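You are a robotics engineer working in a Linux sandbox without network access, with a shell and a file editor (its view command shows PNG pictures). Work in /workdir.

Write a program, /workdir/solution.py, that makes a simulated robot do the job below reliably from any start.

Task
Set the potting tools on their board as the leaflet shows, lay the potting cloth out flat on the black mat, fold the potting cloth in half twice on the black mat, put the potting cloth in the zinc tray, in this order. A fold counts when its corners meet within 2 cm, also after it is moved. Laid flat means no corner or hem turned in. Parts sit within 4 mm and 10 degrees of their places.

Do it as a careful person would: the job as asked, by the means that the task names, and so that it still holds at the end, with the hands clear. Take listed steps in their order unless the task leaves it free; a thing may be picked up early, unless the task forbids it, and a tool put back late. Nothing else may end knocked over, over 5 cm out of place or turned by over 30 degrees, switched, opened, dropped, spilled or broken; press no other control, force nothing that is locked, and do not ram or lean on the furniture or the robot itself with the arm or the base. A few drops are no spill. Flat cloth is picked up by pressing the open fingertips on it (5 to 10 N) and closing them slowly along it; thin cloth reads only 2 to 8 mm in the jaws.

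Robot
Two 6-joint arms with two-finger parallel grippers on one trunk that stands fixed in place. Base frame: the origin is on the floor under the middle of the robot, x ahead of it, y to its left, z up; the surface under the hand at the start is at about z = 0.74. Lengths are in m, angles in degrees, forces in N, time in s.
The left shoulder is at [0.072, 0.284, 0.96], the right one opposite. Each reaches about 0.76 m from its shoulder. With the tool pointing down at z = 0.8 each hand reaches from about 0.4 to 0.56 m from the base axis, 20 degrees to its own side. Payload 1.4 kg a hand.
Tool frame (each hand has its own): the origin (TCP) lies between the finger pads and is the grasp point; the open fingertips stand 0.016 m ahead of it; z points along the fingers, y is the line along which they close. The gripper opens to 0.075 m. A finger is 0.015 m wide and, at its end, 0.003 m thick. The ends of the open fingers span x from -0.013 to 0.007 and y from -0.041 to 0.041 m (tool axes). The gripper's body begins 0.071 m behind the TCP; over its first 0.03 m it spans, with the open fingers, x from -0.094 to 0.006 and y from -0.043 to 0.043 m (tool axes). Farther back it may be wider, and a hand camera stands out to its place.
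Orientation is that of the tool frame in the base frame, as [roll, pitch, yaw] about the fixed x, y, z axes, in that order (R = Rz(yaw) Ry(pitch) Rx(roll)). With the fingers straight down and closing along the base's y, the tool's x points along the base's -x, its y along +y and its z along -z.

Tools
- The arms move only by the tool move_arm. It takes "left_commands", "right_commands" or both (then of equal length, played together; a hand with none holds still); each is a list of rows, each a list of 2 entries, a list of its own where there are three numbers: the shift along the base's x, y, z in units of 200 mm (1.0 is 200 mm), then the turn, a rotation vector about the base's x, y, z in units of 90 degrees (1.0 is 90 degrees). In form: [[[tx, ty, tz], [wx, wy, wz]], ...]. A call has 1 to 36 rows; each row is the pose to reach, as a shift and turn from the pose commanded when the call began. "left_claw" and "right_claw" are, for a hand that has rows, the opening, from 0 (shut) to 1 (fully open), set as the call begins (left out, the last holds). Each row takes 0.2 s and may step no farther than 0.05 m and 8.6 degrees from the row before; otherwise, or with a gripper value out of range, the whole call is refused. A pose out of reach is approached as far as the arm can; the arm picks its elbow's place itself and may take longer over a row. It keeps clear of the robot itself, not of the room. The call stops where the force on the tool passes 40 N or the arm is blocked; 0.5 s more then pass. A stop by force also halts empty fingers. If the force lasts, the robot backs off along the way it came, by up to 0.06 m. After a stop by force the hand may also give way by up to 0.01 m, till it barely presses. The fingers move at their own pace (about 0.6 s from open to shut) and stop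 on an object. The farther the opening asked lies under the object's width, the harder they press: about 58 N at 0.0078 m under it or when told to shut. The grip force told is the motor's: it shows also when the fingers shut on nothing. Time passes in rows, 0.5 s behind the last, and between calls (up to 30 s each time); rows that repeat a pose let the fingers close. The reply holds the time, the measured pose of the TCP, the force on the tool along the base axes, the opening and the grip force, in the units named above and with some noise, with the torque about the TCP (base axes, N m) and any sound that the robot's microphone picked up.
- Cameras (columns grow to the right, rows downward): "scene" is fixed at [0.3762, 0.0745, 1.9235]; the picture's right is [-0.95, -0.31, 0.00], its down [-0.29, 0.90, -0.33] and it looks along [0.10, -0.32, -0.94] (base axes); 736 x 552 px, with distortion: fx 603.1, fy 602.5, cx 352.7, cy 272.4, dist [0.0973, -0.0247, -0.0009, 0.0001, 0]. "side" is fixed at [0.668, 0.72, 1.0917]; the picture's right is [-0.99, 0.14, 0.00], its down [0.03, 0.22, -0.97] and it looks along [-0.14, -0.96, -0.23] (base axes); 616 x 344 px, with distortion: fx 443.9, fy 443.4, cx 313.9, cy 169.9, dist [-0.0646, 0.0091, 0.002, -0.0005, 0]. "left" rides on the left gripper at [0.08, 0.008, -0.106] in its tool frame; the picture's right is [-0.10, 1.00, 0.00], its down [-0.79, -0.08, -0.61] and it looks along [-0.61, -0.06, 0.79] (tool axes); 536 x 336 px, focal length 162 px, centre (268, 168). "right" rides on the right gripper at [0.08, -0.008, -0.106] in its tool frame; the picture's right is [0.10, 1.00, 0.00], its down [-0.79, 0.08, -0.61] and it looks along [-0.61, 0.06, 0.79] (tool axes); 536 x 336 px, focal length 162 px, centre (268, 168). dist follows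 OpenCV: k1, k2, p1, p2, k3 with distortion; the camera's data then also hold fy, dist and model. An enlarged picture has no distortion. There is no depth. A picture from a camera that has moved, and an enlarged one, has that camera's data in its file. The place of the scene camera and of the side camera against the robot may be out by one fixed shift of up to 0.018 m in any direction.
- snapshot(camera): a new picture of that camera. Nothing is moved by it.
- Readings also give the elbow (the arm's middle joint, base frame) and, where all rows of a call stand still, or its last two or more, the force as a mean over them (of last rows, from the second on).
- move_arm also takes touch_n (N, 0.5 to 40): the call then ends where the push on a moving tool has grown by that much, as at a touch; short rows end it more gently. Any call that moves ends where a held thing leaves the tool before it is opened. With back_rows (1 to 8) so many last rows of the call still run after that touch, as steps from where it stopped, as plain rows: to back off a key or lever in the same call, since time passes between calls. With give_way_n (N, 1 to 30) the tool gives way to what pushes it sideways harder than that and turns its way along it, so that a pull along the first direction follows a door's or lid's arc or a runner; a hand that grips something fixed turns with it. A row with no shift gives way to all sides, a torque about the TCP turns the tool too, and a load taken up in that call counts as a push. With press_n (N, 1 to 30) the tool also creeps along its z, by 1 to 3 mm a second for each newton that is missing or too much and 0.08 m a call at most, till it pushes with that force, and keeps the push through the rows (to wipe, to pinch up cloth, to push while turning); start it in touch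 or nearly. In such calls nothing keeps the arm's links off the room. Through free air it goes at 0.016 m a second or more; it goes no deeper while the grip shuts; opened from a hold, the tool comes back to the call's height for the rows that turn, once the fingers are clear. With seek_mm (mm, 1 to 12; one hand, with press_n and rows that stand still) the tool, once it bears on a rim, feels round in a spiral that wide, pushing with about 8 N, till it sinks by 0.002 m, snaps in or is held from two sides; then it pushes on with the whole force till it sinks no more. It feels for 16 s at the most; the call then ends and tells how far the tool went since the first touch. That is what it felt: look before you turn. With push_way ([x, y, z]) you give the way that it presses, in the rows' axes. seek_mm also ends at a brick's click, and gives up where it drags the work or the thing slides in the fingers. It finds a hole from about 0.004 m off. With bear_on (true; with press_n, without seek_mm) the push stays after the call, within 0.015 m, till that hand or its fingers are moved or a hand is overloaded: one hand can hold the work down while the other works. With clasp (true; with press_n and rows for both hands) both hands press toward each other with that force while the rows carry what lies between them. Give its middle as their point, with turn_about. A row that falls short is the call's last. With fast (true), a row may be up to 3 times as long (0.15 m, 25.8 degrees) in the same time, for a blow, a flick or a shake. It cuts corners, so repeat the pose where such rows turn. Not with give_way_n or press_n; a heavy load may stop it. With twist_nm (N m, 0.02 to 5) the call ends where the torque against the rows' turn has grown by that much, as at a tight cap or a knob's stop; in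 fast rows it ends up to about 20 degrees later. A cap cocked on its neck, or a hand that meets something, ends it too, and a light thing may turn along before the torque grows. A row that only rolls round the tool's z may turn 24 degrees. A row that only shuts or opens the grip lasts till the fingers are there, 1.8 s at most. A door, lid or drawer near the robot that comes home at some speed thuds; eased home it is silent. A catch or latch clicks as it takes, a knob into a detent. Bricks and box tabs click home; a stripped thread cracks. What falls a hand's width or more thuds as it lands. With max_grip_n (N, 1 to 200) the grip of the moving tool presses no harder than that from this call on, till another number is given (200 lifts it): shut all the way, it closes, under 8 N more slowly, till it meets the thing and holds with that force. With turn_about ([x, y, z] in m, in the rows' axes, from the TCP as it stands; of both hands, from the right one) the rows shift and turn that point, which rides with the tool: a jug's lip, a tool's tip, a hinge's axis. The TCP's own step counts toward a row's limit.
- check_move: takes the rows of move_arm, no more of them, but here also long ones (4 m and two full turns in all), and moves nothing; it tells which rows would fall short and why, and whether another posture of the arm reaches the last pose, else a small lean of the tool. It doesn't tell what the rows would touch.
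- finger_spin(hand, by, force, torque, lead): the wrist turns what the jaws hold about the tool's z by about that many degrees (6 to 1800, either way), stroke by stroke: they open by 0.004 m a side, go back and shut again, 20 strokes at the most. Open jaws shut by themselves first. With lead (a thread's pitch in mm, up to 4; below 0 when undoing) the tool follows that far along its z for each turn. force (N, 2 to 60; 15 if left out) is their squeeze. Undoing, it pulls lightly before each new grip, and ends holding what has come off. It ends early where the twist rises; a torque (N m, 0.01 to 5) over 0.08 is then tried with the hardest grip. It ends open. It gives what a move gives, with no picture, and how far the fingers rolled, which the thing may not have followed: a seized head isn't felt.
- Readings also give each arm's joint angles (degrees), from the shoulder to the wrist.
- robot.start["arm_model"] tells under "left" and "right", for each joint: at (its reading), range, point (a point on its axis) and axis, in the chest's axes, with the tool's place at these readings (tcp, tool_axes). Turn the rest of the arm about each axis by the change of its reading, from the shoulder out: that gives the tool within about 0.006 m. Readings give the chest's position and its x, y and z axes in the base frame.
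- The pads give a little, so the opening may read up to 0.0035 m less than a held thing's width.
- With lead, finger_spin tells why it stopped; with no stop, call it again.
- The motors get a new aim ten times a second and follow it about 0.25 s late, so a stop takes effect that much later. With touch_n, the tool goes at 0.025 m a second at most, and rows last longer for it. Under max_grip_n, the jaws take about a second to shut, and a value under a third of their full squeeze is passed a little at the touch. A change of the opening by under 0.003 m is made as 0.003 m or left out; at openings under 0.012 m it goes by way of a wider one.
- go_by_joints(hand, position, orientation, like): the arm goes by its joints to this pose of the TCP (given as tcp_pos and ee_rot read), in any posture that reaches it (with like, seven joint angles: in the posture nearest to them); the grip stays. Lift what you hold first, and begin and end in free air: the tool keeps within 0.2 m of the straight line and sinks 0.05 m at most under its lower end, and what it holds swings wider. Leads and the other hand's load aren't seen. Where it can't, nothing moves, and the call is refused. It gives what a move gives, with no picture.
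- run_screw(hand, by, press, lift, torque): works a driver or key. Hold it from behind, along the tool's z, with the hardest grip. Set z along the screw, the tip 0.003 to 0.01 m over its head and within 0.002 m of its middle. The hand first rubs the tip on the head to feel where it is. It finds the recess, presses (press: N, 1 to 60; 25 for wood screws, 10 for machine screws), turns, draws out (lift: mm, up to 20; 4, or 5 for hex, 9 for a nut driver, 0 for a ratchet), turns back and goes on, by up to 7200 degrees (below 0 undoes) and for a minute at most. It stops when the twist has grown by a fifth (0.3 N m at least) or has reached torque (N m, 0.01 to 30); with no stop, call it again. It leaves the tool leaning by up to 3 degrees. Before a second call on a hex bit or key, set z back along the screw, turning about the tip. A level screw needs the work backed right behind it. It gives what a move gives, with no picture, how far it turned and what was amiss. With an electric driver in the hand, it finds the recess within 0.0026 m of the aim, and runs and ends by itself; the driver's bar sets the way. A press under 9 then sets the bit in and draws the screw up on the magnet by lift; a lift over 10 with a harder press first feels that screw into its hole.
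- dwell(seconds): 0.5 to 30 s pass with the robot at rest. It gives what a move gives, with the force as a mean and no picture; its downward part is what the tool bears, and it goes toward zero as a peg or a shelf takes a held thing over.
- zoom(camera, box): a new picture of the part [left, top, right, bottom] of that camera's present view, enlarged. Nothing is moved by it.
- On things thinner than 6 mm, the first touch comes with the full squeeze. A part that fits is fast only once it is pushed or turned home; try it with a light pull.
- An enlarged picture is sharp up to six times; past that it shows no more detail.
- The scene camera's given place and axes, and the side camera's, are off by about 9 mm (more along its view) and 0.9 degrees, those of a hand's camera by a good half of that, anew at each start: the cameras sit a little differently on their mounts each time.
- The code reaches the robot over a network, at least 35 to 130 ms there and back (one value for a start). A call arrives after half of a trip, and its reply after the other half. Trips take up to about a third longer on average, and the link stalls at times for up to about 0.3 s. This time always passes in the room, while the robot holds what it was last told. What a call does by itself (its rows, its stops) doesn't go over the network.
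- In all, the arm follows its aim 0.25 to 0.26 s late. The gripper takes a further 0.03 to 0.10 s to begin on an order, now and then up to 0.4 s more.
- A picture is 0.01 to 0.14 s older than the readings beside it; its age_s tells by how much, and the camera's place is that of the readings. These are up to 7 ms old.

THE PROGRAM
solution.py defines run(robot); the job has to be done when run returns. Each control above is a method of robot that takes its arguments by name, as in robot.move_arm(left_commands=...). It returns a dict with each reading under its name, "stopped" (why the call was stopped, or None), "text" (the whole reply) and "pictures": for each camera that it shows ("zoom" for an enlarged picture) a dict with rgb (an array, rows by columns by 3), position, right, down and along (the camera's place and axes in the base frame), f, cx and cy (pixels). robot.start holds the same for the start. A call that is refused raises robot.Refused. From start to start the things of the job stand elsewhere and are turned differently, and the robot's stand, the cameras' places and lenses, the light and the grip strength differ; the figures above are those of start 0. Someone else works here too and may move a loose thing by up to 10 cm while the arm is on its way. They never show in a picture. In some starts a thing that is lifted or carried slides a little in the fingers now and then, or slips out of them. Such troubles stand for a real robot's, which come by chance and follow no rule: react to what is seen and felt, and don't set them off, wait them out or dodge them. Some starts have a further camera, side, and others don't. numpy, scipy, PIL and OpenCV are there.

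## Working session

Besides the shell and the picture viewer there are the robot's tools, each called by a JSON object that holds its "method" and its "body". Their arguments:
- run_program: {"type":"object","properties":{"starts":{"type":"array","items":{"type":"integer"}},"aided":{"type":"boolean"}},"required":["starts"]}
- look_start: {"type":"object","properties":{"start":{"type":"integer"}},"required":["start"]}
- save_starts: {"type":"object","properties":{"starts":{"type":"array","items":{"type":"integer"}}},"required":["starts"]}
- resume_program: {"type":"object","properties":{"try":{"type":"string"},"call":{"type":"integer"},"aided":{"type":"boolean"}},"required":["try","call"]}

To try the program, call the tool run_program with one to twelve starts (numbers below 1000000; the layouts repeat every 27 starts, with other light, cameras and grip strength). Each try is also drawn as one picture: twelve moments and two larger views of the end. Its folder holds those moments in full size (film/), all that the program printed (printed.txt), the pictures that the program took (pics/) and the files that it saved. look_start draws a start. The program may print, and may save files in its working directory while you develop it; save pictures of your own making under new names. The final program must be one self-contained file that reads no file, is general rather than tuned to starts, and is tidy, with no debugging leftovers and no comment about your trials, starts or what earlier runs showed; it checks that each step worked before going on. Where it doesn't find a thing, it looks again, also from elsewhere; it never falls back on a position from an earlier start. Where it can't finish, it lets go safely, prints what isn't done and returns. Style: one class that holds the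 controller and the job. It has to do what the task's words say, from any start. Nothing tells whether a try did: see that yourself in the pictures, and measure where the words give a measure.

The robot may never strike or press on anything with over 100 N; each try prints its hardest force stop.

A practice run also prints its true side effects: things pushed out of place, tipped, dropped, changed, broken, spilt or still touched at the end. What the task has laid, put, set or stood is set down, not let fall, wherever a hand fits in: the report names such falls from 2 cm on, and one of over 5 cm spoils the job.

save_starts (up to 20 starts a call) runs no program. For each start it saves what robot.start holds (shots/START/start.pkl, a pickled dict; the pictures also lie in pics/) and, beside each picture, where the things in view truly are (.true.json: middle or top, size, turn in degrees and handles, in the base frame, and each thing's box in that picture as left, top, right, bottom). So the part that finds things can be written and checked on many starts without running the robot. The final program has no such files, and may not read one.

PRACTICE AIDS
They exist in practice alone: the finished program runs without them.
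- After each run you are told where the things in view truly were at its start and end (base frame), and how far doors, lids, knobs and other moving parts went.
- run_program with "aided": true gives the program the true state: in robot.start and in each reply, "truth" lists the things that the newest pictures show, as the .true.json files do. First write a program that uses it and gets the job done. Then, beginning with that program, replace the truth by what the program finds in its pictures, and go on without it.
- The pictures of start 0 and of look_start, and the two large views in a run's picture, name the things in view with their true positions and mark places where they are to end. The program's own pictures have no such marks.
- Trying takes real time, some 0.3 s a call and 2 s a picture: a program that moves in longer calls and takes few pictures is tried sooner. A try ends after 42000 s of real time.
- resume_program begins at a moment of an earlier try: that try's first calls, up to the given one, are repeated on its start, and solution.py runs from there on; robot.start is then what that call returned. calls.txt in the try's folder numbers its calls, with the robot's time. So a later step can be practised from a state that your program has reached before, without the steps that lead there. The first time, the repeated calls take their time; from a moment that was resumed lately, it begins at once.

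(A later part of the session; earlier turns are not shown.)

```bash
cd /workdir && cat src/q_fold.py
```

```text
    # ------------------------------------------------------------ folding

    def footprint_costs(self, ground, middles, u, half):
        """How unfit the mat is for a rectangle of cloth at these middles, with its first half size along u."""
        shape = box_grid((0, 0), half, 0.02)[:, :2] @ np.array([u, across(u)])
        return map_value(ground, ground.cost, np.asarray(middles)[..., None, :] + shape).mean(-1)

    def crease_grips(self, view, corners, sides, insets):
        """The ways for two hands to pinch a crease that runs from the middle of one of these sides to the opposite one."""
        halves, grips = (corners + np.roll(corners, -1, 0)) / 2, []
        for k in sides:
            u = unit(halves[k] - halves[k - 2])
            left, right = inset_point(view, halves[k], -u, insets[k]), inset_point(view, halves[k - 2], u, insets[k - 2])
            poses, cost = self.pinch_pair({"left": left, "right": right}, dict.fromkeys(HANDS, heading(across(u))), FOLD_GAP)
            grips.append(NS(u=u, middle=(left + right) / 2, reach=norm(left - right) / 2, poses=poses, cost=cost, inner=None))
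        return [grip for grip in grips if grip.cost < 50]

    def strip_grips(self, view, strip):
        """The ways to pinch the strip across its middle, each with the inner pinch that the hand at the open edge makes first."""
        grips, rest = self.crease_grips(view, strip.corners, (0, 2), (HEM_INSET, 0.0, RIDGE_INSET, 0.0)), RIDGE_INSET - OPEN_INSET
        for grip in grips:
            hand = min(HANDS, key=lambda h: SIDE[h] * grip.u @ strip.facing)
            grip.inner, grip.middle, grip.reach = {hand: grip.poses[hand]}, grip.middle + SIDE[hand] * grip.u * rest / 2, grip.reach + rest / 2
            T, cost = self.pinch_options(hand, grip.middle + SIDE[hand] * grip.u * grip.reach, heading(across(grip.u)), RIDGE_GAP, 0.0)
            cost += (50 * (T[:, :3, 1] @ grip.poses[hand][:3, 1] < 0)
                     + 2 * crowding(self.arms_apart({hand: T, OTHER[hand]: grip.poses[OTHER[hand]][None]}, FOLD_GAP)))
            grip.poses[hand], grip.cost = T[cost.argmin()], 0.3 * grip.cost + cost.min()
        return [grip for grip in grips if grip.cost < 50]

    def fold_places(self, grips, run, sequel):
        """Where cloth that hangs from its crease may be laid after such a run, best first; sequel(way) rates the way that the crease comes to face."""
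        ground, middles, places = self.ground_costs(), box_grid(self.mat[:2, 3], (0.14, 0.14), 0.014)[:, :2], []
        for grip, side in itertools.product(grips, (1, -1)):
            way, width = side * across(grip.u), grip.reach + HEM_INSET + 0.01
            cost = (grip.cost + sequel(way) + 8 * self.footprint_costs(ground, middles, grip.u, (width, HALF_SIDE / 2 + 0.015))
                    + 0.15 * self.footprint_costs(ground, middles - way * (run - 0.1), grip.u, (width, 0.02)) + np.linalg.norm(middles - grip.middle, axis=1))
            for h in HANDS:
                end = middles + SIDE[h] * grip.u * grip.reach + way * (HALF_SIDE / 2 - RIDGE)
                last, first = (np.linalg.norm(p - SHOULDER[h][:2], axis=1) for p in (end, end - way * (run - 0.02)))
                cost = cost + (8 * np.maximum(last - 0.5, 0) + 8 * np.maximum(first - 0.6, 0) + 8 * np.maximum(0.26 - np.minimum(last, first), 0)
                               + 15 * np.maximum(0.06 - map_value(ground, ground.room, end), 0))
            places += [NS(cost=float(cost[k]), grip=grip, way=way, middle=middles[k]) for k in np.argsort(cost)[[0, 8, 30, 80]]]
        return sorted(places, key=lambda place: place.cost)

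    def plan_folds(self, grips, route, sequel, closed=(0, 0)):
        """Ways to lift the cloth by its crease and lay it down along a route, with its closed edge the higher one; best first."""
        found, (backs, heights, tilts, slants) = [], np.array([(0, HALF_SIDE + 0.032, 0, 0), *route]).T
        for place in self.fold_places(grips, backs[1], sequel):
            grip = place.grip
            middles = np.c_[place.middle + np.outer(HALF_SIDE / 2 - RIDGE - backs, place.way), MAT_Z + heights]
            middles[0, :2] = grip.middle
            arms = grip.reach * np.c_[np.outer(np.cos(slants), grip.u), np.sin(slants) * np.sign(grip.u @ closed)]
            turns = [turn(tilt * lift_to(across(place.way), 0.0)) for tilt in tilts]
            place.plans, effort = self.plan_routes(grip.poses, {h: middles + SIDE[h] * arms for h in HANDS},
                                                   {h: [R @ grip.poses[h][:3, :3] for R in turns] for h in HANDS}, creased=True)
            place.parts = (grip.cost, place.cost, effort)  # DEV
            place.cost += 0.2 * effort
            found += [place] if effort < 50 else []
            if len(found) == 6:
                break
        return sorted(found, key=lambda place: place.cost)

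    def to_tray(self):
        return unit(self.tray[:2, 3] - self.mat[:2, 3])

    def hover_for(self, grip):
        for hand, T in grip.poses.items():
            if norm(self.where(hand) - shifted(T, 0.06 * UP)) > 0.1:
                self.travel(hand, shifted(T, 0.06 * UP), FOLD_GAP, still=2)

    def corner_rise(self, corners, k):
        """How high a corner stands: seen at a slant from the nearer hand, it juts out over the hem that runs across the view."""
        hand = min(HANDS, key=lambda h: norm(self.tip(h)[:2] - corners[k]))
        sight = lift_to(corners[k], MAT_Z) - (self.where(hand) @ MOUNT[hand])[:3, 3]
        hem, out = sorted((unit(corners[k] - corners[k - i]) for i in (1, 3)), key=lambda u: u @ sight[:2])
        near = self.look_at_cloth(hand, corners[k] - 0.04 * hem - 0.015 * out, 0.08)
        if near is None:
            return 0.0
        along, beyond = np.array([-hem, out]) @ (near.outline[plan_sample(near, near.unknown, near.outline[None])[0] == 0] - corners[k]).T
        tip, rest = along < 0.035, (along > 0.045) & (beyond > -0.03)
        dev_near(self, near, None, corners[k])  # DEV
        if min(tip.sum(), rest.sum()) < 10:
            return 0.0
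        return (beyond[tip].max() - np.median(beyond[rest])) / max(out @ sight[:2] / -sight[2] - 0.4, 0.4)

    def first_folds(self, view):
        """Ways to make the first fold, best first. A corner that stands up is best put in the lower layer, where it is held down."""
        corners = hem_corners(view)
        grips = self.crease_grips(view, corners, range(4), [HEM_INSET] * 4)
        if not grips:
            return []
        self.hover_for(min(grips, key=lambda grip: grip.cost))
        rises = np.array([self.corner_rise(corners, k) for k in range(4)])
        dev_rises(self, corners, rises)  # DEV
        return self.plan_folds(grips, FIRST_FOLD, lambda way: 150 * np.clip(rises - 0.007, 0, 0.02) @ ((corners - view.middle) @ way < 0)
                               - 0.2 * way @ self.to_tray())

    def second_folds(self, view, strip):
        return self.plan_folds(self.strip_grips(view, strip), SECOND_FOLD,
                               lambda way: 0.5 * way[0] - 0.3 * unit(way + strip.facing) @ self.to_tray(), strip.facing)

    def strip_places(self, middles, yaws, margin):
        """The best few of these middles for the strip's second fold, for each of the ways that it may face; with their costs."""
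        ground, places = self.ground_costs(), []
        reach = np.max([np.linalg.norm(middles - SHOULDER[h][:2], axis=1) for h in HANDS], 0)
        for facing in map(direction, yaws):
            cost = (6 * self.footprint_costs(ground, middles, facing, (HALF_SIDE / 2 + 0.01, HALF_SIDE + 0.01))
                    - 0.3 * facing @ self.to_tray() + 1.5 * facing[0] ** 2 + 5 * np.maximum(reach - 0.46, 0))
            for k in np.argsort(cost)[:25:8]:
                points = middles[k] + np.outer([HALF_SIDE / 2 - HEM_INSET, RIDGE_INSET - HALF_SIDE / 2 + margin], facing)
                grip = 0.6 * min(self.pinch_pair(dict(zip(HANDS, points[::s])), dict.fromkeys(HANDS, heading(across(facing))), FOLD_GAP)[1] for s in (1, -1))
                places.append(NS(cost=cost[k] + grip, middle=middles[k], yaw=heading(facing), grip=grip))
        return sorted(places, key=lambda place: place.cost)

    def steer_strip(self, strip, places):
        """Draws the strip by a corner, as the first of the strokes that bring it at the least cost to a good one of these places."""
        ground, counts = self.ground_costs(), (17, 17, 49)
        origin, steps = np.r_[self.mat[:2, 3] - 0.16, heading(strip.facing) - 2.4], np.array([0.02, 0.02, 0.1])
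        states = np.vstack([origin + steps * np.indices(counts).reshape(3, -1).T, [*strip.middle, heading(strip.facing)]])
        points = placed(np.array([flat_pose(x, y, 0.0, yaw) for x, y, yaw in states]), box_grid((0, 0), (HALF_SIDE / 2, HALF_SIDE), 0.06))
        lying = 0.1 * map_value(ground, ground.cost, points).mean(1) + 2 * np.maximum(0.025 - map_value(ground, ground.free, points).min(1), 0)
        amiss = np.min([0.15 * place.cost + 2 * np.maximum(np.abs(wrap(states[:, 2] - place.yaw)) - 0.05, 0)
                        + 4 * np.maximum(np.linalg.norm(states[:, :2] - place.middle, axis=1) - 0.02, 0)
                        for place in places if place.cost < places[0].cost + 0.5], 0)
        *tips, after = strip_pulls(states)
        reach = np.min([np.max([np.linalg.norm(p[..., :2] - SHOULDER[h][:2], axis=2) for p in tips], 0) for h in HANDS], 0)
        effort = 0.04 + np.interp(reach, [0.58, 0.62, 0.64], [0, 0.03, 3])
        effort += sum(map_value(ground, 3 * np.maximum(0.03 - ground.room, 0) + 0.03 * ground.cost, p) for p in tips)
        cells, value = np.moveaxis((after - origin) / steps, 2, 0), lying + amiss
        for _ in range(7):
            ratings = effort + ndimage.map_coordinates(value[:-1].reshape(counts), cells, order=1, mode="nearest")
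            value = lying + np.minimum(amiss, ratings.min(1))
        return any(self.draw_cloth(tips[0][-1, k, :2], (tips[1] - tips[0])[-1, k, :2]) for k in np.argsort(ratings[-1])[:25])

    def arrange_strip(self, closed):
        """Turns and straightens the strip until both hands can take it across its middle; gives the view and the strip, or None."""
        places = self.strip_places(box_grid(self.mat[:2, 3], (0.14, 0.14), 0.014)[:, :2], heading(closed) + np.radians(range(-120, 121, 10)), 0.004)
        for attempt in range(16):
            view = self.cloth_in_sight()
            strip = view and oblong(view, closed)
            if not strip or not 0.4 < view.share < 0.56:
                return None
            closed, short = strip.facing, CLOTH_SIDE - strip.sides[[0, 2]]
            here, best = self.strip_places(strip.middle[None], [heading(closed)], 0.0)[0], places[0]
            flaw = max(*short, *strip.ragged[[0, 2]], 0.7 * strip.skew)
            dev_strip(self, view, strip, flaw, here, best)  # DEV
            if attempt == 15 and flaw < 0.02:
                return view, strip
            if flaw < 0.035 and (here.grip > best.grip + 1.2 or here.cost > best.cost + 0.7 + 0.03 * attempt ** 2):
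                self.steer_strip(strip, places)
            elif flaw > 0.008 + 0.0004 * attempt:
                k = 2 * int(short.argmax())
                ends = sorted(((k, k + 1), (k + 1, k)), key=lambda e: (strip.corners[e[0]] - strip.corners[e[1]]) @ (strip.middle - best.middle))
                any(self.draw_cloth(strip.corners[i] + 0.04 * unit(strip.middle - strip.corners[i]) + 0.01 * unit(strip.corners[3 - i] - strip.corners[i]),
                                    (0.015 + flaw) * unit(strip.corners[i] - strip.corners[other])) for i, other in ends)
            else:
                return view, strip
        return None

    def grip_ridge(self, hand, T):
        """Brings the parted fingers, clear of the mat, to a pose astride a ridge of cloth and shuts them; tells whether they hold it."""
        self.follow({hand: [shifted(T, 0.001 * UP)]}, 0.015)
        self.settle(hand, T, 0.002, 2)
        self.work_jaws([hand], 0, 2, max_grip_n=25)
        log('   ridge', hand, self.gap(hand))  # DEV
        return self.holds_cloth(hand)

    def pinch_strip(self, poses, inner):
        """Takes both layers of the strip. Only a pinch at its closed edge raises both, so the other hand follows that ridge outward."""
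        (hand, T), = inner.items()
        if not self.pinch({OTHER[hand]: poses[OTHER[hand]]}, FOLD_GAP, 0.03, 0.003):
            return False
        self.follow({hand: [shifted(T, 0.045 * UP)]}, claws={hand: RIDGE_GAP})
        self.settle(hand, shifted(T, 0.045 * UP), 0.002, 2)
        if not self.grip_ridge(hand, shifted(T, 0.005 * UP)):
            return False
        self.follow({hand: [shifted(T, 0.03 * UP), shifted(T, 0.01 * UP)]}, 0.015)
        self.work_jaws([hand], 0.022)
        return self.grip_ridge(hand, shifted(poses[hand], 0.007 * UP))

    def fold(self, view, places, thinnest):
        """Pinches the crease with both hands, lifts the cloth and lays it at the first passable place; gives that place, or None."""
        for place in places:
            poses = place.grip.poses
            self.hover_for(place.grip)
            if self.passable({h: [T, *place.plans[h]] for h, T in poses.items()}):
                break
        else:
            return None
        dev_place(self, place)  # DEV
        shifts = {h: self.cloth_shift(h, view, apply(T, FINGERTIP)[:2]) for h, T in poses.items()}
        if any(shift is None for shift in shifts.values()):
            return None
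        poses, between = {h: shifted(T, lift_to(shifts[h], 0.0)) for h, T in poses.items()}, lift_to(sum(shifts.values()) / 2, 0.0)
        if place.grip.inner:
            held = self.pinch_strip(poses, {h: shifted(T, between) for h, T in place.grip.inner.items()})
        else:
            held = self.pinch(poses, FOLD_GAP, 0.012, 0.003)
        dev_ridge(self, view, place, shifts)  # DEV
        if not held or not all(thinnest < self.gap(h) < 0.009 for h in HANDS):
            self.let_go(HANDS, FOLD_GAP)
            return None
        held = not self.follow(place.plans, 0.03, free=False) and all(map(self.holds_cloth, HANDS))
        dev_laid(self)  # DEV
        self.release_crease(HANDS)
        return place if held else None

    def release_crease(self, hands):
        """Opens a little and draws the fingers back off the crease."""
        if max(self.tip(h)[2] for h in hands) > MAT_Z + 0.03:
            return self.put_down()
        self.work_jaws(hands, 0.016)
        back = {h: shifted(self.where(h), 0.004 * UP - 0.035 * self.where(h)[:3, 2]) for h in hands}
        return self.follow({h: [T, shifted(T, 0.05 * UP)] for h, T in back.items()}, 0.02, still=0)

    def fold_once(self):
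        """Lays the cloth out flat and folds it in half; gives the way that the crease faces, or None."""
        for _ in range(4):
            view = self.lay_flat()
            if view is None:
                break
            dev_stage(self, 'flat')  # DEV
            place = self.fold(view, self.first_folds(view), 0.001)
            if place:
                return place.way
        return None

    def fold_again(self, closed):
        """Folds the strip, whose crease faces this way, in half; gives the ways that both creases face, or None."""
        dev_stage(self, 'fold1', closed)  # DEV
        for _ in range(3):
            view, strip = self.arrange_strip(closed) or (None, None)
            if strip is None:
                break
            dev_stage(self, 'strip', strip.facing)  # DEV
            closed, place = strip.facing, self.fold(view, self.second_folds(view, strip), 0.00295)
            if place:
                return closed, place.way
        return None

    # ------------------------------------------------------------ taking the folded cloth to the tray

    def aim_packet(self, creases):
        """Turns the folded cloth until its closed corner points at the tray; gives its view and outline, or None if it is not folded."""
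        for attempt in range(5):
            view = self.cloth_in_sight()
            if view is None or not 0.19 < view.share < 0.32:
                return None
            packet = oblong(view, creases[1])
            packet.creases = across(packet.facing) * np.sign(across(packet.facing) @ creases[0]), packet.facing
            swing = wrap(heading(self.tray[:2, 3] - packet.middle) - heading(sum(packet.creases)))
            dev_packet(self, view, packet, swing)  # DEV
            if abs(swing) < 0.3 or attempt == 4:
                break
            swing = next((s for s in np.clip(swing, -1.4, 1.4) * np.array([1, 0.6, 0.3]) if self.draw_cloth(packet.middle, np.zeros(2), s, WIDE_GAP)), 0.0)
            creases = [direction(heading(way) + swing) for way in packet.creases]
        return view, packet

    def plan_tow(self, point, inward, by):
        """How one hand, tilted toward the folded cloth, takes its crease at a point and tows it, low, over the rim into the tray.

        Where the tray is far off, the hand turns on the way and keeps to the tray's near side."""
        best = NS(cost=math.inf)
        for swing, tilt, hand in itertools.product((0.0, 0.3, -0.3, 0.6, -0.6), (0.7, 0.45, 0.15), HANDS):
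            end = point + by - 0.05 * abs(swing) * unit(point + by - SHOULDER[hand][:2])
            route = [*lift_to([point + 0.04 * unit(by), end - 0.03 * unit(by)], MAT_Z + TOW_HEIGHT), lift_to(end, TRAY_Z + 0.009)]
            poses, costs = self.pinch_options(hand, point, heading(inward), TOW_GAP, 0.0, [pose(p=0.03 * UP - 0.03 * tilt * inward)],
                                              MAT_Z + 0.005 + 0.01 * tilt, tilt * np.cross(inward, UP))
            costs += 6 * abs(swing) + 7 * (0.7 - tilt) + 50 * (lowest(poses, TOW_GAP, 0.025) < MAT_Z + 0.006)
            for half in np.split(np.arange(len(poses)), 2):
                k = half[costs[half].argmin()]
                if costs[k] < min(best.cost, 50):
                    axes = [turn(s * swing * UP) @ poses[k, :3, :3] for s in (0, 1, 1)]
                    plans, cost = self.plan_routes({hand: poses[k]}, {hand: route}, {hand: axes}, creased=True)
                    if cost < 50 and costs[k] + 0.2 * cost < best.cost:
                        best = NS(cost=costs[k] + 0.2 * cost, hand=hand, pose=poses[k], plans=plans, run=0.025 * tilt)
        return best

    def scoop(self, hand, T, inward, run):
        """Slides the parted fingers this far inward round a crease and shuts them, lower and deeper where they miss a layer."""
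        for depth in (0.0, 0.005):
            goal = shifted(T, depth * (inward - 0.4 * UP))
            before = shifted(goal, -run * inward)
            self.work_jaws([hand], TOW_GAP)
            for station, step in ((shifted(before, 0.025 * UP), 0.02), (before, 0.012), (goal, 0.008)):
                self.follow({hand: [station]}, step)
                self.settle(hand, station, 0.002, 2)
            self.work_jaws([hand], 0, 2, max_grip_n=25)
            log('   tow grip', self.gap(hand), np.round((self.tip(hand) - apply(goal, FINGERTIP)) * 1e3, 1)); dev_scoop(self, hand)  # DEV
            if self.gap(hand) > 0.004:
                break

    def tow(self, view, packet, aside, wary):
        """Takes the folded cloth this far from its closed corner and tows it into the tray; tells whether it was held."""
        k = int((packet.corners[1] - packet.corners[0]) @ packet.creases[0] > 0)
        apex, along, back = packet.corners[k], packet.corners[1 - k] - packet.corners[k], packet.corners[3 - k] - packet.corners[k]
        point = apex + unit(back) * np.clip(norm(back) - HALF_SIDE + RIDGE - 0.008, 0.004, 0.012) + aside * unit(along)
        by, inward = self.tray[:2, 3] - packet.middle, lift_to(unit(across(along) * (across(along) @ back)), 0.0)
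        plan = self.plan_tow(point, inward, by + 0.015 * unit(by))
        log('   tow', plan.cost, plan.cost < 50 and (plan.hand, plan.run), 'size', packet.sides)  # DEV
        if plan.cost >= 50:
            self.draw_cloth(apex + 0.07 * unit(packet.middle - apex), 0.09 * unit(unit(by) * (norm(by) > 0.4) + 0.5 * unit(-apex)), gap=RIDGE_GAP)
            return False
        hand = plan.hand
        self.travel(hand, shifted(plan.pose, 0.05 * UP), RIDGE_GAP, still=2)
        shift = self.cloth_shift(hand, view, point)
        if shift is None and wary:
            return False
        self.scoop(hand, plan.pose if shift is None else shifted(plan.pose, lift_to(shift / 2, 0.0)), inward, plan.run)
        if not self.holds_cloth(hand):
            self.let_go([hand], RIDGE_GAP)
            return False
        self.follow(plan.plans, 0.025, free=False)
        dev_laid(self)  # DEV
        self.release_crease([hand])
        return True

    def settle_in_tray(self):
        """Slides the folded cloth off the tray's rim, square into its middle; gives the view of it once it lies inside, or None."""
        for attempt in range(4):
            self.park()
            self.track_furniture(self.picture("scene"))
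            view = self.look_at_cloth("scene", self.tray[:2, 3], 0.3)
            if view is None:
                break
            margin = (TRAY_HALF - np.abs(apply(inverse(self.tray), lift_to(view.outline, TRAY_Z))[:, :2])).min()
            dev_tray(self, view, margin)  # DEV
            if margin > (0.026, 0.016, 0.008, 0.004)[attempt]:
                return view
            packet = oblong(view, self.tray[:2, 0])
            if attempt == 3 or norm(packet.middle - self.tray[:2, 3]) > 0.11:
                break
            swing = 0.8 * wrap(heading(self.tray[:, 0]) - heading(packet.facing))
            self.draw_cloth(packet.middle, self.tray[:2, 3] - packet.middle, swing, WIDE_GAP, TRAY_Z + 0.002)
        return None

    def stow_cloth(self, creases):
        """Brings the folded cloth, whose creases face these ways, into the tray; tells whether it lies there and is still folded."""
        dev_stage(self, 'fold2', creases)  # DEV
        for attempt, aside in enumerate((0.03, 0.03, 0.03, 0.045, 0.06, 0.03, 0.045)):
            view, packet = self.aim_packet(creases) or (None, None)
            if packet is None:
                break
            creases, view = packet.creases, self.tow(view, packet, aside, attempt < 1) and self.settle_in_tray()
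            if view:
                return 0.19 < view.share < 0.32
        return False
```

```bash
cd /workdir && cat src/p_cloth.py
```

```text
    # ------------------------------------------------------------ handling the cloth

    def look_at_cloth(self, name="scene", near=None, half=0.36):
        """The cloth as a camera shows it round the mat or round a place, or None."""
        grid = lift_to(plan_points(self.mat[:2, 3] if near is None else near, half), MAT_Z + 0.002)
        cam = self.zoom_on(name, grid[::len(grid) - 1, ::len(grid) - 1].reshape(-1, 3))
        hidden = cam.covered.astype(np.uint8)
        paint_hull(hidden, cam, apply(self.board, box_corners([0, 0, -0.01], [*BOARD_HALF + 0.003, 0.011])))
        for part in [s for parts in self.item_solids().values() for s in parts]:
            paint_hull(hidden, cam, apply(part.T, box_corners([0, 0, 0], part.half + part.radius * np.array([1, 1, 0]))))
        pixels = project(cam, grid)
        tones, unknown = sample(cam.tones, pixels), (sample(hidden, pixels) > 0) | ~in_view(cam, pixels)
        unknown[[0, -1]] = unknown[:, [0, -1]] = True
        x, y, _ = np.moveaxis(apply(inverse(self.table_frame()), grid), 2, 0)
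        unknown |= (x < -MAT_HALF[0] - 0.012) | ((x > LEAFLET_FOOT[0]) & (y > LEAFLET_FOOT[1]))
        on_mat = (np.abs(apply(inverse(self.mat), grid)[..., :2]) < MAT_HALF).all(2)
        bare = on_mat & ~unknown & (tones[..., 0] - tones[..., 1] < 0.13)
        if bare.sum() > 2000:
            tones[..., :2] -= np.median(tones[bare], 0)[:2] - 0.02
        view = cloth_view(grid[0, 0, :2], tones, unknown, near)
        if view: view.rgb = sample(cam.rgb, pixels); view.tones = tones; view.unk = unknown  # DEV
        return view

    def pinch_options(self, hand, point, along, gap, play=0.2, moves=(), height=MAT_Z, tilt=(0, 0, 0)):
        """Tool poses that set both fingertips on the mat, closing about along a heading, and can go on by these moves; and their costs."""
        options = [(off, hand_axes(along + off + side, lean)) for off in np.unique([-play, 0, play])
                   for side in (-math.pi / 2, math.pi / 2) for lean in np.radians(np.arange(-28, 41, 4))]
        T = tip_poses(turn(tilt) @ np.array([R for _, R in options]), lift_to(point, height))
        slack, room = self.pose_quality(hand, T, gap, skip=("table", OTHER[hand]))
        for move in [pose(p=0.05 * UP), *moves]:
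            slack = np.minimum(slack, self.angles_for(hand, move @ T)[1])
        return T, (3 * np.abs([off for off, _ in options]) + 4 * (1 + T[:, 2, 2]) + 4 * np.maximum(0.25 - slack, 0)
                   + 60 * np.maximum(0.025 - room, 0) + 50 * ((slack < 0.03) | (room < 0.006)))

    def pinch_pair(self, points, along, gap, play=0.0):
        """Poses for both hands to pinch at their points side by side, and their cost."""
        (A, a), (B, b) = (self.pinch_options(h, points[h], along[h], gap, play) for h in HANDS)
        i, k = np.unravel_index(np.argsort(a[:, None] + b, axis=None)[:1300], (len(a), len(b)))
        cost = a[i] + b[k]
        if cost[0] < 50:
            cost += 2 * crowding(self.arms_apart({"left": A[i], "right": B[k]}, gap))
        return {"left": A[i[cost.argmin()]], "right": B[k[cost.argmin()]]}, float(cost.min())

    def work_jaws(self, hands, gap, rows=1, **options):
        """Sets the opening while the arms keep their aim."""
        call = {}
        for h in hands:
            call[h + "_commands"], call[h + "_claw"] = [[[0, 0, 0], [0, 0, 0]]] * rows, min(1.0, gap / FULL_GAP)
        self.reading = self.robot.move_arm(**call, **options)
        for h in hands:
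            self.aim_lost[h] = bool(self.aim_lost[h] or self.reading["stopped"] or "press_n" in options)

    def push(self, hands, force):
        """Options of a move that keep the fingertips pressed straight down."""
        return {"press_n": force, "push_way": unit(sum(unit(give(h, self.motor_angles(h))[1]) for h in hands)).tolist()}

    def touch_down(self, poses, gap, force, within=0.01):
        """Sets the open fingertips on the cloth, this near their places along the closing line, and presses; tells whether they got there."""
        aims = dict(poses)
        for _ in range(3):
            if self.follow({h: [shifted(T, z * UP) for z in (0.027, 0.02, 0.014)] for h, T in aims.items()}, 0.025):
                return False
            if max(self.settle(h, shifted(T, 0.014 * UP), 0.0015, 2) for h, T in aims.items()) > 0.015:
                return False
            self.follow({h: [shifted(T, 0.001 * UP)] for h, T in aims.items()}, 0.006, free=False, still=1)
            misses = {h: (self.tip(h) - apply(poses[h], FINGERTIP)) * [1, 1, 0] for h in aims}
            aims = {h: shifted(T, -0.7 * misses[h]) for h, T in aims.items() if abs(misses[h] @ T[:3, 1]) > within}
            if not aims:
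                break
            log('   again', {h: np.round(misses[h] * 1e3, 1) for h in aims})  # DEV
        self.press(poses, gap, force)
        return True

    def press(self, poses, gap, force):
        """Presses down the fingertips that stand at these poses."""
        self.trail = [{h: self.tip(h) for h in poses}]  # DEV
        angles = {h: self.angles_for(h, shifted(self.where(h), np.clip(T[2, 3] - 0.001 - self.where(h)[2, 3], -0.004, 0) * UP))[0] for h, T in poses.items()}
        self.play({h: [q + force * give(h, q)[0]] for h, q in angles.items()})
        self.work_jaws(poses, gap, 2, **self.push(poses, force))
        self.trail.append({h: self.tip(h) for h in poses})  # DEV

    def gather(self, hands):
        """Shuts the pressing fingers slowly along the cloth."""
        for grip in (6, 25):
            self.work_jaws(hands, 0, max_grip_n=grip, **self.push(hands, PINCH_FORCE))

    def pinch(self, poses, gap, lift=0.025, within=0.01):
        """Pinches the cloth up with one or both hands; tells whether they hold it."""
        if not self.touch_down(poses, gap, PINCH_FORCE, within):
            return False
        self.gather(poses)
        self.trail.append({h: self.tip(h) for h in poses})  # DEV
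        if lift:
            self.follow({h: [shifted(self.where(h), lift * UP)] for h in poses}, 0.015)
        for h, T in poses.items(): log('   pinch', h, 'lean', round(np.degrees(np.arccos(-T[2, 2]))), self.gap(h), np.round((np.array([t[h] for t in self.trail]) - apply(T, FINGERTIP)) * 1e3).astype(int).tolist())  # DEV
        return all(map(self.holds_cloth, poses))

    def stroke(self, hand, T, by, gap, swing=0.0):
        """Presses the fingertips on the cloth and draws it along the mat, turning it as well; they go on by what they still lack."""
        if self.travel(hand, shifted(T, 0.05 * UP), gap, still=0) or not self.touch_down({hand: T}, gap, 3):
            return
        axes, start, by = self.where(hand)[:3, :3], self.tip(hand), lift_to(by, 0.0)
        self.aim[hand], done, wanted = self.motor_angles(hand), np.zeros(4), np.r_[by - min(0.006, norm(by)) * unit(by), swing]
        for _ in range(3):
            count = math.ceil(max(norm((wanted - done)[:3]) / 0.01 + 0.4, abs(wanted[3] - done[3]) / 0.07))
            steps = np.linspace(done, wanted, count + 1)[1:]
            path = tip_poses(np.array([turn(angle * UP) @ axes for angle in steps[:, 3]]), start + steps[:, :3])
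            stopped, rest = self.play({hand: list(self.angles_for(hand, path)[0])}, **self.push([hand], 3)), start + by - self.tip(hand)
            self.trail.append({hand: self.tip(hand)})  # DEV
            if stopped or rest @ unit(by) < 0.007:
                break
            done, wanted = wanted, wanted + np.r_[0.9 * rest[:2], 0, 0]
        self.follow({hand: [shifted(self.where(hand), 0.05 * UP)]}, 0.02, still=0)
        log('   stroke', hand, np.round(by * 1e3), round(np.degrees(swing)), np.round((np.array([t[hand] for t in self.trail[1:]]) - apply(T, FINGERTIP)) * 1e3).astype(int).tolist())  # DEV

    def holds_cloth(self, hand):
        return 0.001 < self.gap(hand) < 0.03

    def cloth_shift(self, hand, view, point):
        """How far the cloth round a point lies from where a view showed it, as a hand's camera sees it; None if it is not that cloth."""
        near = self.look_at_cloth(hand, point, 0.06)
        if near is None:
            return None
        known = (near.unknown == 0).astype(np.float32)
        wider = plan_sample(view, view.red, plan_points(point, 0.082))
        scores = np.nan_to_num(cv2.matchTemplate(wider, near.red, cv2.TM_CCOEFF_NORMED, mask=known), posinf=0, neginf=0)
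        scores = cv2.resize(scores, None, fx=4, fy=4, interpolation=cv2.INTER_CUBIC)
        shift = 0.022 - ((np.array(cv2.minMaxLoc(scores)[3]) + 0.5) / 4 - 0.5) * PLAN_STEP
        log('   shift', hand, np.round(shift * 1e3, 1), '%.2f' % scores.max(), 'known %.2f' % known.mean()); dev_near(self, near, view, point)  # DEV
        return shift if scores.max() > 0.6 and np.abs(shift).max() < 0.021 else None

    def let_go(self, hands, gap=0.04):
        self.work_jaws(hands, gap)
        self.follow({h: [shifted(self.where(h), 0.07 * UP)] for h in hands}, 0.025, still=0)

    def stretch(self, longest):
        """Draws the hands apart until the cloth between them is taut; gives the length that it has between them."""
        poses = {h: self.where(h) for h in HANDS}
        span = self.tip("left") - self.tip("right")
        wanted = reached = norm(span)
        while wanted < longest and wanted - reached < 0.02 and all(map(self.holds_cloth, HANDS)):
            wanted += 0.03
            self.follow({h: [shifted(poses[h], SIDE[h] * unit(span) * (wanted - norm(span)) / 2)] for h in HANDS}, 0.02, free=False)
            reached = norm(self.tip("left") - self.tip("right"))
        log('   stretch %.3f -> %.3f %.3f' % (norm(span), wanted, reached), self.gap('left'), self.gap('right'))  # DEV
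        return reached - 0.6 * (wanted - reached)

    # ------------------------------------------------------------ laying the cloth down

    def ground_costs(self):
        """Maps of the places round the mat: how unfit each is for the cloth, and the room that a hand and a hem have there."""
        grid = box_grid(self.mat[:2, 3], (0.6, 0.6), 0.01, MAT_Z + 0.008)
        parts = self.furniture()
        tall = [s for group in self.item_solids().values() for s in group if s.half[2] > 0.015]

        def away(solids, z=0.0):
            return np.min([distance_to(s, grid + z * UP) for s in solids] + [np.ones(len(grid))], 0)

        def within(distance, margin):
            return np.clip(1 - distance / margin, 0, 1)

        off_mat, tray = distance_to(solid(self.mat, (*MAT_HALF, 0.1)), grid), [solid(self.tray, (*TRAY_HALF, TRAY_RIM))]
        platform = away([solid(pose(p=PLATFORM[0]), PLATFORM[1] + [0, 0, 0.1])])
        front = apply(inverse(self.table_frame()), grid)[:, 0] + MAT_HALF[0] + 0.012
        cost = (np.clip(off_mat / 0.015 + 0.5, 0, 1) + 8 * np.maximum(off_mat, 0) + 6 * within(away(tray), 0.015)
                + 15 * within(away(parts["board"]), 0.02) + 15 * within(away(tall), 0.06) + 6 * within(platform, 0.02)
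                + 6 * within(away(parts["leaflet"], 0.03), 0.02) + 4 * within(front, 0.01))
        room = np.min([away(tray + parts["board"]), away(tall) - 0.03, platform - 0.02, front + 0.01], 0)
        free = np.min([away(tray + parts["board"]), away(tall) - 0.03, away(parts["leaflet"], 0.03), front + 0.045], 0)
        return NS(origin=grid[0, :2], cost=cost.reshape(121, 121), room=room.reshape(121, 121), free=free.reshape(121, 121))

    def lay_options(self, hands, span, outline, drag, central=False):
        """Places to lay the cloth, best first. The hands end a span apart; outline(s) is the cloth's half width s behind them."""
        ground, (behind, widths) = self.ground_costs(), np.array(outline).T
        s = np.linspace(behind[0], behind[-1], 13)
        shape = np.array([(-b, w * k) for b, w in zip(s, np.interp(s, behind, widths)) for k in np.linspace(-1, 1, 13)])
        trail = shape[-13:] - [drag, 0]
        middles = box_grid(self.mat[:2, 3], (0.15, 0.15), 0.01)[:, :2]
        options = []
        for way in heading(self.mat[:, 0]) + np.radians(np.arange(0, 360, 10)):
            m = direction(way)
            axes, fronts = np.array([m, across(m)]), middles + m * behind[-1] / 2
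            aim = self.mat[:2, 3] + 0.015 * m if central else [self.mat[0, 3] - 0.02, 0.0]
            common = (map_value(ground, ground.cost, fronts[:, None] + shape @ axes).mean(1)
                      + 0.04 * map_value(ground, ground.cost, fronts[:, None] + trail @ axes).mean(1)
                      + 0.3 * np.abs(middles - aim).sum(1))
            for side in (1, -1) if len(hands) == 2 else (0,):
                if side * m[0] < -0.2:
                    continue
                cost, ends = common + abs(side) * (1 - side * m[0]) * (0.5 - 0.4 * side * m[0]), {}
                for h in hands:
                    ends[h] = fronts + side * SIDE[h] * across(m) * span / 2
                    last, first = (np.linalg.norm(p - SHOULDER[h][:2], axis=1) for p in (ends[h], ends[h] - m * behind[-1]))
                    cost = cost + (4 * np.maximum(last - 0.63, 0) + 20 * np.maximum(last - 0.68, 0) + 6 * np.maximum(0.2 - last, 0)
                                   + 3 * np.maximum(first - 0.63, 0) + 20 * np.maximum(first - 0.72, 0) + 6 * np.maximum(0.19 - first, 0)
                                   + 12 * np.maximum(0.03 - map_value(ground, ground.room, ends[h]), 0))
                k = cost.argmin()
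                options.append(NS(cost=float(cost[k]), way=m, side=side, ends={h: ends[h][k] for h in hands}))
        return sorted(options, key=lambda o: o.cost)

    def lay_down(self, options, length, grips):
        """Trails the hanging cloth of this length onto the mat at the first place that the arms can serve; gives that place."""
        starts, platform = {h: self.where(h) for h in grips}, solid(pose(p=PLATFORM[0]), PLATFORM[1] + [0, 0, 1])
        for option, drag in [(o, d) for o in options[:4] for d in (0.07, 0.035, 0.0)] + [(o, 0.0) for o in options[4:12]]:
            steps = [(-length - drag - 0.015, length + 0.035, 0, 0), (-length - drag + 0.125, length - 0.04, 0, 0), *LANDING]
            routes, axes, aside = {}, {}, across(option.way)
            for h, grip in grips.items():
                upright = turn(UP * (heading(-option.way) - grip.inward)) @ grip.pose[:3, :3]
                routes[h] = [lift_to(option.ends[h] + s * option.way + pull * option.side * SIDE[h] * aside, MAT_Z + z) for s, z, pull, _ in steps]
                axes[h] = [turn(-tilt * lift_to(aside, 0.0)) @ upright for *_, tilt in steps]
            if any(distance_to(platform, route[0]) < 0.025 for route in routes.values()):
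                continue
            plans, cost = self.plan_routes(starts, routes, axes)
            if cost < 50 and self.passable(plans):
                log('   lay', 'way %.0f' % np.degrees(heading(option.way)), 'cost %.2f %.1f' % (option.cost, cost), 'drag', drag, 'len %.2f' % length, list(option.ends.values()))  # DEV
                self.follow(plans, 0.03, free=False)
< truncated lines 218-292 >
... = self.grip_anew(hand, grip, "scene", 0.015 * attempt)
            if seen is None and not self.travel(hand, shifted(grip.pose, 0.1 * UP), PINCH_GAP):
                seen = self.grip_anew(hand, grip, hand, 0.015 * attempt)
            if seen is None:
                break
            grip, gap = seen, PINCH_GAP + 0.005 * attempt
            T = shifted(grip.pose, lift_to(0.006 * attempt * across(grip.along), 0.0))
            if self.travel(hand, shifted(T, 0.07 * UP), gap, still=0):
                break
            dev_pinch(self, hand, T)  # DEV
            if self.pinch({hand: T}, gap) and (self.gap(hand) < 0.009 or attempt == 2):
                return grip
            self.let_go([hand], PINCH_GAP)
        return None

    def lay_from_one_hand(self, hand, grip):
        """Draws the cloth over the mat with the one hand that holds it."""
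        grip.inward = heading(self.mat[:2, 3] - self.tip(hand)[:2])
        self.carry({hand: [np.r_[(self.tip(hand)[:2] + self.mat[:2, 3]) / 2, max(self.tip(hand)[2], MAT_Z + 0.25)]]})
        return self.lay_down(self.lay_options([hand], 0.0, [(0.0, 0.03), (0.34, 0.14)], 0.07), 0.36, {hand: grip})

    def lay_from_both_hands(self, view, held, overturn):
        """Lifts the cloth, draws it taut and lays it down; if it can with the side that lay up still up, or else turned over as asked."""
        span, middle = held["left"].spot - held["right"].spot, (held["left"].spot + held["right"].spot) / 2
        body = (view.middle - middle) @ across(unit(span)) * (-1 if overturn else 1)
        width = norm(self.tip("left") - self.tip("right"))
        first = self.lay_options(HANDS, 0.3, [(-0.045, 0.17), (0.33, HALF_SIDE)], 0.07)[0]
        line = first.ends["left"] - first.ends["right"]
        over = (first.ends["left"] + first.ends["right"]) / 2 - 0.18 * first.way
        up = {h: np.r_[self.tip(h)[:2] + 0.3 * (view.middle - middle), MAT_Z + 0.16] for h in HANDS}
        high = {h: np.r_[over + SIDE[h] * unit(line) * max(width, min(width + 0.04, 0.2)) / 2, MAT_Z + 0.41] for h in HANDS}
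        swing = turn([0, 0, wrap(heading(line) - heading(span))])
        if not self.carry({h: [up[h], high[h]] for h in HANDS}, {h: [held[h].pose[:3, :3], swing @ held[h].pose[:3, :3]] for h in HANDS}):
            log('   NO LIFT')  # DEV
            return None
        width = self.stretch(0.47)
        if not all(map(self.holds_cloth, HANDS)):
            return None
        dev_hang(self)  # DEV
        length = float(np.interp(width, [0.2, 0.3, 0.37, 0.43], [0.39, 0.33, 0.315, 0.29]))
        outline = [(-0.02, width / 2 + 0.02), (length, min(width / 2 + 0.05, HALF_SIDE))]
        options = sorted(self.lay_options(HANDS, width, outline, 0.07, 0.32 < width < 0.38), key=lambda o: o.cost + 1.0 * (o.side * body < -0.04))
        log('   flip', round(body, 3), options[0].side)  # DEV
        for side in (options[0].side, -options[0].side):
            for h in HANDS:
                held[h].inward = heading(span) + side * math.pi / 2
            laid = self.lay_down([o for o in options if o.side == side], length, held)
            if laid:
                return laid
        return None

    def put_down(self, gap=0.04):
        """Brings whatever cloth the hands still hold down to the mat, and lets go."""
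        hands = [h for h in HANDS if self.gap(h) < 0.03 and not self.parked(h)]
        for _ in range(3):
            high = [h for h in hands if self.holds_cloth(h) and self.tip(h)[2] > MAT_Z + 0.03]
            if high:
                inward = self.mat[:2, 3] - np.mean([self.tip(h)[:2] for h in high], 0)
                log('   put down', high)  # DEV
                any(self.carry({h: [np.r_[self.tip(h)[:2] + s * inward, MAT_Z + 0.015]] for h in high}, free=False) for s in (0.7, 1.0, 0.3, 0.0))
        if hands:
            self.let_go(hands, gap)

    def fetch_edge(self, grips):
        """Strokes a spot that is to be held but lies too far off nearer; tells whether it did."""
        return any(norm(grip.point - grip.spot) > 0 and self.draw_cloth(grip.spot + 0.008 * across(grip.along), grip.point - grip.spot, gap=0.035)
                   for grip in grips.values())

    def spread_once(self, view, grips, overturn):
        """Takes the cloth by its edge, with both hands or one, and lays it down anew; gives the way that its free side trails."""
        held = {}
        for hand in grips:
            grip = self.take_edge(hand, grips[hand])
            if grip is not None:
                held[hand] = grip
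                if len(held) < len(grips):
                    self.carry({hand: [self.tip(hand) + lift_to(0.015 * unit(grips[OTHER[hand]].point - grip.point), 0.0)]}, still=0)
        laid = self.lay_from_both_hands(view, held, overturn) if len(held) == 2 else None
        holding = [h for h in held if self.holds_cloth(h)]
        if len(holding) == 1 and (self.tip(holding[0])[2] > MAT_Z + 0.08 or view.share < 0.5 or len(grips) == 1):
            self.work_jaws([OTHER[holding[0]]], PINCH_GAP)
            self.park([OTHER[holding[0]]])
            laid = self.lay_from_one_hand(holding[0], held[holding[0]])
        self.put_down()
        return -laid.way if laid else np.zeros(2)

    # ------------------------------------------------------------ smoothing the cloth

    def cloth_in_sight(self):
        """The cloth, wherever it lies on the table, as the scene camera shows it or else a hand's; or None."""
        self.park()
        self.track_furniture(self.picture("scene"))
        looks = [("scene", middle) for middle in (None, *apply(self.table_frame(), [[0, 0.4, 0], [0, -0.4, 0]])[:, :2])]
        for camera, middle in itertools.chain(looks, ((hand, None) for hand in self.lookouts())):
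            view = self.look_at_cloth(camera, middle)
            if view is not None and view.share > 0.08:
                return view
        return None

    def best_square(self, corners):
        """The corners of the nearest good place on the mat for the outspread cloth."""
        ground, middle = self.ground_costs(), corners.mean(0)
        yaw = heading(sum(direction(heading(c - middle) - k * math.pi / 2) for k, c in enumerate(corners)))
        middles, options = box_grid(self.mat[:2, 3], (0.08, 0.08), 0.008)[:, :2], []
        for swing in np.radians(np.arange(-44, 45, 4)):
            cost = (8 * self.footprint_costs(ground, middles, direction(yaw + swing + math.pi / 4), (CLOTH_SIDE / 2 + 0.01,) * 2)
                    + np.linalg.norm(middles - middle, axis=1) + 0.2 * abs(swing) + 4 * np.maximum(middles[:, 0] - 0.5, 0))
            options.append((cost.min(), middles[cost.argmin()], yaw + swing))
        _, middle, yaw = min(options, key=lambda o: o[0])
        return np.array([middle + CLOTH_SIDE / math.sqrt(2) * direction(yaw + k * math.pi / 2) for k in range(4)])

    def draw_cloth(self, point, by, swing=0.0, gap=STROKE_GAP, height=MAT_Z):
        """Strokes the cloth from a point by a shift and a turn, with the hand that is best for it; tells whether one could."""
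        options, moves = [], [flat_pose(*point + s * by, 0.0, s * swing) @ pose(p=-lift_to(point, 0.0)) for s in (0.5, 1.0)]
        for hand, off in itertools.product(HANDS, (0.0, 0.4, -0.4, 0.8, -0.8, 1.2, -1.2)):
            T, cost = self.pinch_options(hand, point, heading(point - SHOULDER[hand][:2]) + math.pi / 2 + off, gap, 0.0, moves, height)
            _, room = self.pose_quality(hand, np.array(moves) @ T[cost.argmin()], gap, ("table", OTHER[hand]))
            options.append((cost.min() + 0.1 * abs(off) + norm(point - SHOULDER[hand][:2]) + 50 * (room.min() < 0.006), hand, T[cost.argmin()]))
        cost, hand, T = min(options, key=lambda o: o[0])
        if cost < 50:
            self.stroke(hand, T, by, gap, swing)
        return cost < 50

    def unroll(self, state, side, hemmed):
        """Draws the cloth away from a side that is pleated, or rolled under if its hem does not show; tells whether a hand could."""
        a, b, shorts = state.corners[side - 2], state.corners[side - 1], np.maximum(state.short[[side - 3, side - 1]], 0.006)
        ground, out, run = self.ground_costs(), across(unit(a - b)), min((0.015 if hemmed else 0.045) + 1.1 * shorts.max(), 0.135)
        edge, hem = a + (b - a) * (0.2 + 0.6 * shorts[1] / shorts.sum()), np.linspace(a, b, 20)
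        ways = sorted((direction(heading(out) + off) for off in (0.0, 0.25, -0.25)),
                      key=lambda way: self.footprint_costs(ground, (a + b) / 2 - HALF_SIDE * out + run * way, out, (HALF_SIDE,) * 2) - 3 * way @ out)
        strokes = [(edge - inset * out, part * run * way) for part in (1.0, 0.75) for inset in (0.035, 0.06, 0.09, 0.12) for way in ways
                   if map_value(ground, ground.free, hem + (part * run - 0.01) * way).min() > 0]
        return any(map_value(ground, ground.room, point + by) > 0.035 and self.draw_cloth(point, by, gap=WIDE_GAP) for point, by in strokes)

    def draw_corner(self, state, goal, worn):
        """Strokes the corner outward that most needs it, and has been least worn by strokes; gives the wear after that."""
        out = np.array([unit(c - goal.mean(0)) for c in goal])
        hidden = np.maximum(state.missing, np.maximum(state.notches, np.roll(state.notches, 1)))
        short = np.maximum(state.short, 0)
        need = (np.roll(hidden, 2) + 0.5 * hidden + 0.4 * np.maximum(state.slack, 0) + 0.3 * (short + np.roll(short, 1))
                + 0.5 * ((goal - state.corners) * out).sum(1))
        for k in np.argsort(-(need + 0.01) * 0.45 ** worn[state.ranks]):
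            by = goal[k] - state.corners[k] + out[k] * min(0.008 + 1.5 * hidden[k - 2], 0.05)
            outward = float(np.clip(by @ out[k], 0.016, 0.08))
            by = outward * out[k] + np.clip(by @ across(out[k]), -outward, outward) * across(out[k])
            point = state.corners[k] - out[k] * (0.036 + state.missing[k])
            if (state.missing[k] < 0.008 or k == state.missing.argmin()) and self.draw_cloth(point, by):
                return 0.7 * worn + (np.arange(4) == state.ranks[k])
        return worn

    def iron_corner(self, state, k):
        """Sweeps a fingertip outward under a corner that is turned in on top, and presses that flat; tells whether a hand could."""
        out = unit(state.corners[k] - state.middle)
        point, back = state.corners[k] - out * (0.007 + WIDE_GAP / 2), pose(p=lift_to(-out * max(0.065, 2 * state.missing[k] + 0.005), 0.0))
        options = {h: self.pinch_options(h, point, heading(out), WIDE_GAP, 0.5, [back]) for h in HANDS}
        hand = min(HANDS, key=lambda h: options[h][1].min())
        T = options[hand][0][options[hand][1].argmin()]
        T = shifted(T, (lift_to(out, 0.0) - T[:3, 1] * np.sign(T[:2, 1] @ out)) * WIDE_GAP / 2)
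        log('   iron', hand, k, '%.1f' % options[hand][1].min())  # DEV
        if options[hand][1].min() >= 50 or self.travel(hand, shifted(back @ T, 0.05 * UP), WIDE_GAP):
            return False
        for goal, step in ((shifted(back @ T, 0.006 * UP), 0.02), (shifted(T, 0.005 * UP), 0.012)):
            self.follow({hand: [shifted(goal, 0.0015 * UP)]}, step)
            self.settle(hand, goal, 0.002, 2)
        self.follow({hand: [shifted(T, 0.001 * UP)]}, 0.006, free=False)
        self.press({hand: T}, WIDE_GAP, PINCH_FORCE)
        self.let_go([hand], WIDE_GAP)
        return True

    def smooth(self, trailing, strokes):
        """Strokes the cloth outward until it lies square on the mat, or gets no better; gives the last view of it and its state."""
        worn, ironed, unironed, whole, least, pulls = np.zeros(4), np.zeros(4), np.zeros(4), np.zeros(4, bool), [], 0
        for count in range(strokes + 1):
            view = self.cloth_in_sight()
            state = view and squareness(view, heading(self.mat[:, 0]), whole, unironed)
            if not state or not state.outspread or count == strokes:
                break
            whole[state.ranks] = state.missing < FLAT_FLAW
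            goal, rolled = self.best_square(state.corners), rolled_side(view, state, trailing)
            astray = np.linalg.norm(goal - state.corners, axis=1).max()
            dev_smooth(self, view, state, astray)  # DEV
            least.append(min(least[-1:] + [max(state.flaw, 0.3 * astray)]))
            if state.flaw < FLAT_FLAW + 0.0002 * count and astray < 0.018 + 0.003 * count:
                break
            if rolled and pulls < 4 and self.unroll(state, *rolled):
                pulls, trailing = pulls + 1, unit(state.corners[rolled[0]] - state.corners[rolled[0] - 1])
            elif state.short.max() > 0.05 or (count > 4 and least[-1] > 0.85 * least[-6] and state.flaw > 1.4 * FLAT_FLAW):
                break
            else:
                turned_in = state.missing * (np.roll(worn[state.ranks], 2) + ironed[state.ranks] + (count > 5) > 0.4) * (state.short.max() < 0.025)
                k = turned_in.argmax()
                if turned_in[k] > 2 * FLAT_FLAW and ironed[state.ranks[k]] > 1:
                    break
                if turned_in[k] > FLAT_FLAW and ironed[state.ranks[k]] < 2 and self.iron_corner(state, k):
                    ironed[state.ranks[k]] += 1
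                    unironed[state.ranks[k]] = max(unironed[state.ranks[k]], turned_in[k])
                else:
                    worn = self.draw_corner(state, goal, worn)
        return view, state

    def lay_flat(self):
        """Lays the cloth out until it lies flat on the mat; gives the view of it, or None.

        A corner that stays turned in can only be ironed out from above, so the cloth is then turned over."""
        rng, trailing, self.heap = np.random.default_rng(int(self.reading["clock"])), np.zeros(2), []
        stalled, widest, turns, overturn = 0, 0.0, 0, False
        for _ in self.spreads:
            view, state = self.smooth(trailing, 0 if overturn else 20)
            if view is None:
                continue
            overhang = distance_to(solid(self.mat, (*MAT_HALF, 0.1)), lift_to(state.corners, MAT_Z)).max()
            if state.outspread and state.flaw < FLAT_FLAW * min(1.4 + 0.3 * turns, 2.3) and overhang < 0.04:
                return view
            overturn = not overturn and view.share > 0.93 and state.missing.max() > max(1.4 * FLAT_FLAW, state.short.max())
            changed = stalled == 5 or not widest - 0.25 < view.share < min(widest + 0.04, 0.9)
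            stalled, widest = (0, view.share) if changed else (stalled + 1, widest)
            for fetching in (3, 8, 50):
                grips = self.choose_grips(view, trailing, rng, 0.03 + 0.07 * stalled, fetching, stalled < 5 or view.share > 0.68)
                dev_round(self, view, grips); overturn and log('   OVERTURN')  # DEV
                if grips and not self.fetch_edge(grips):
                    trailing, turns = self.spread_once(view, grips, overturn), turns + overturn
                    break
                view = self.cloth_in_sight() or view
        return None
```

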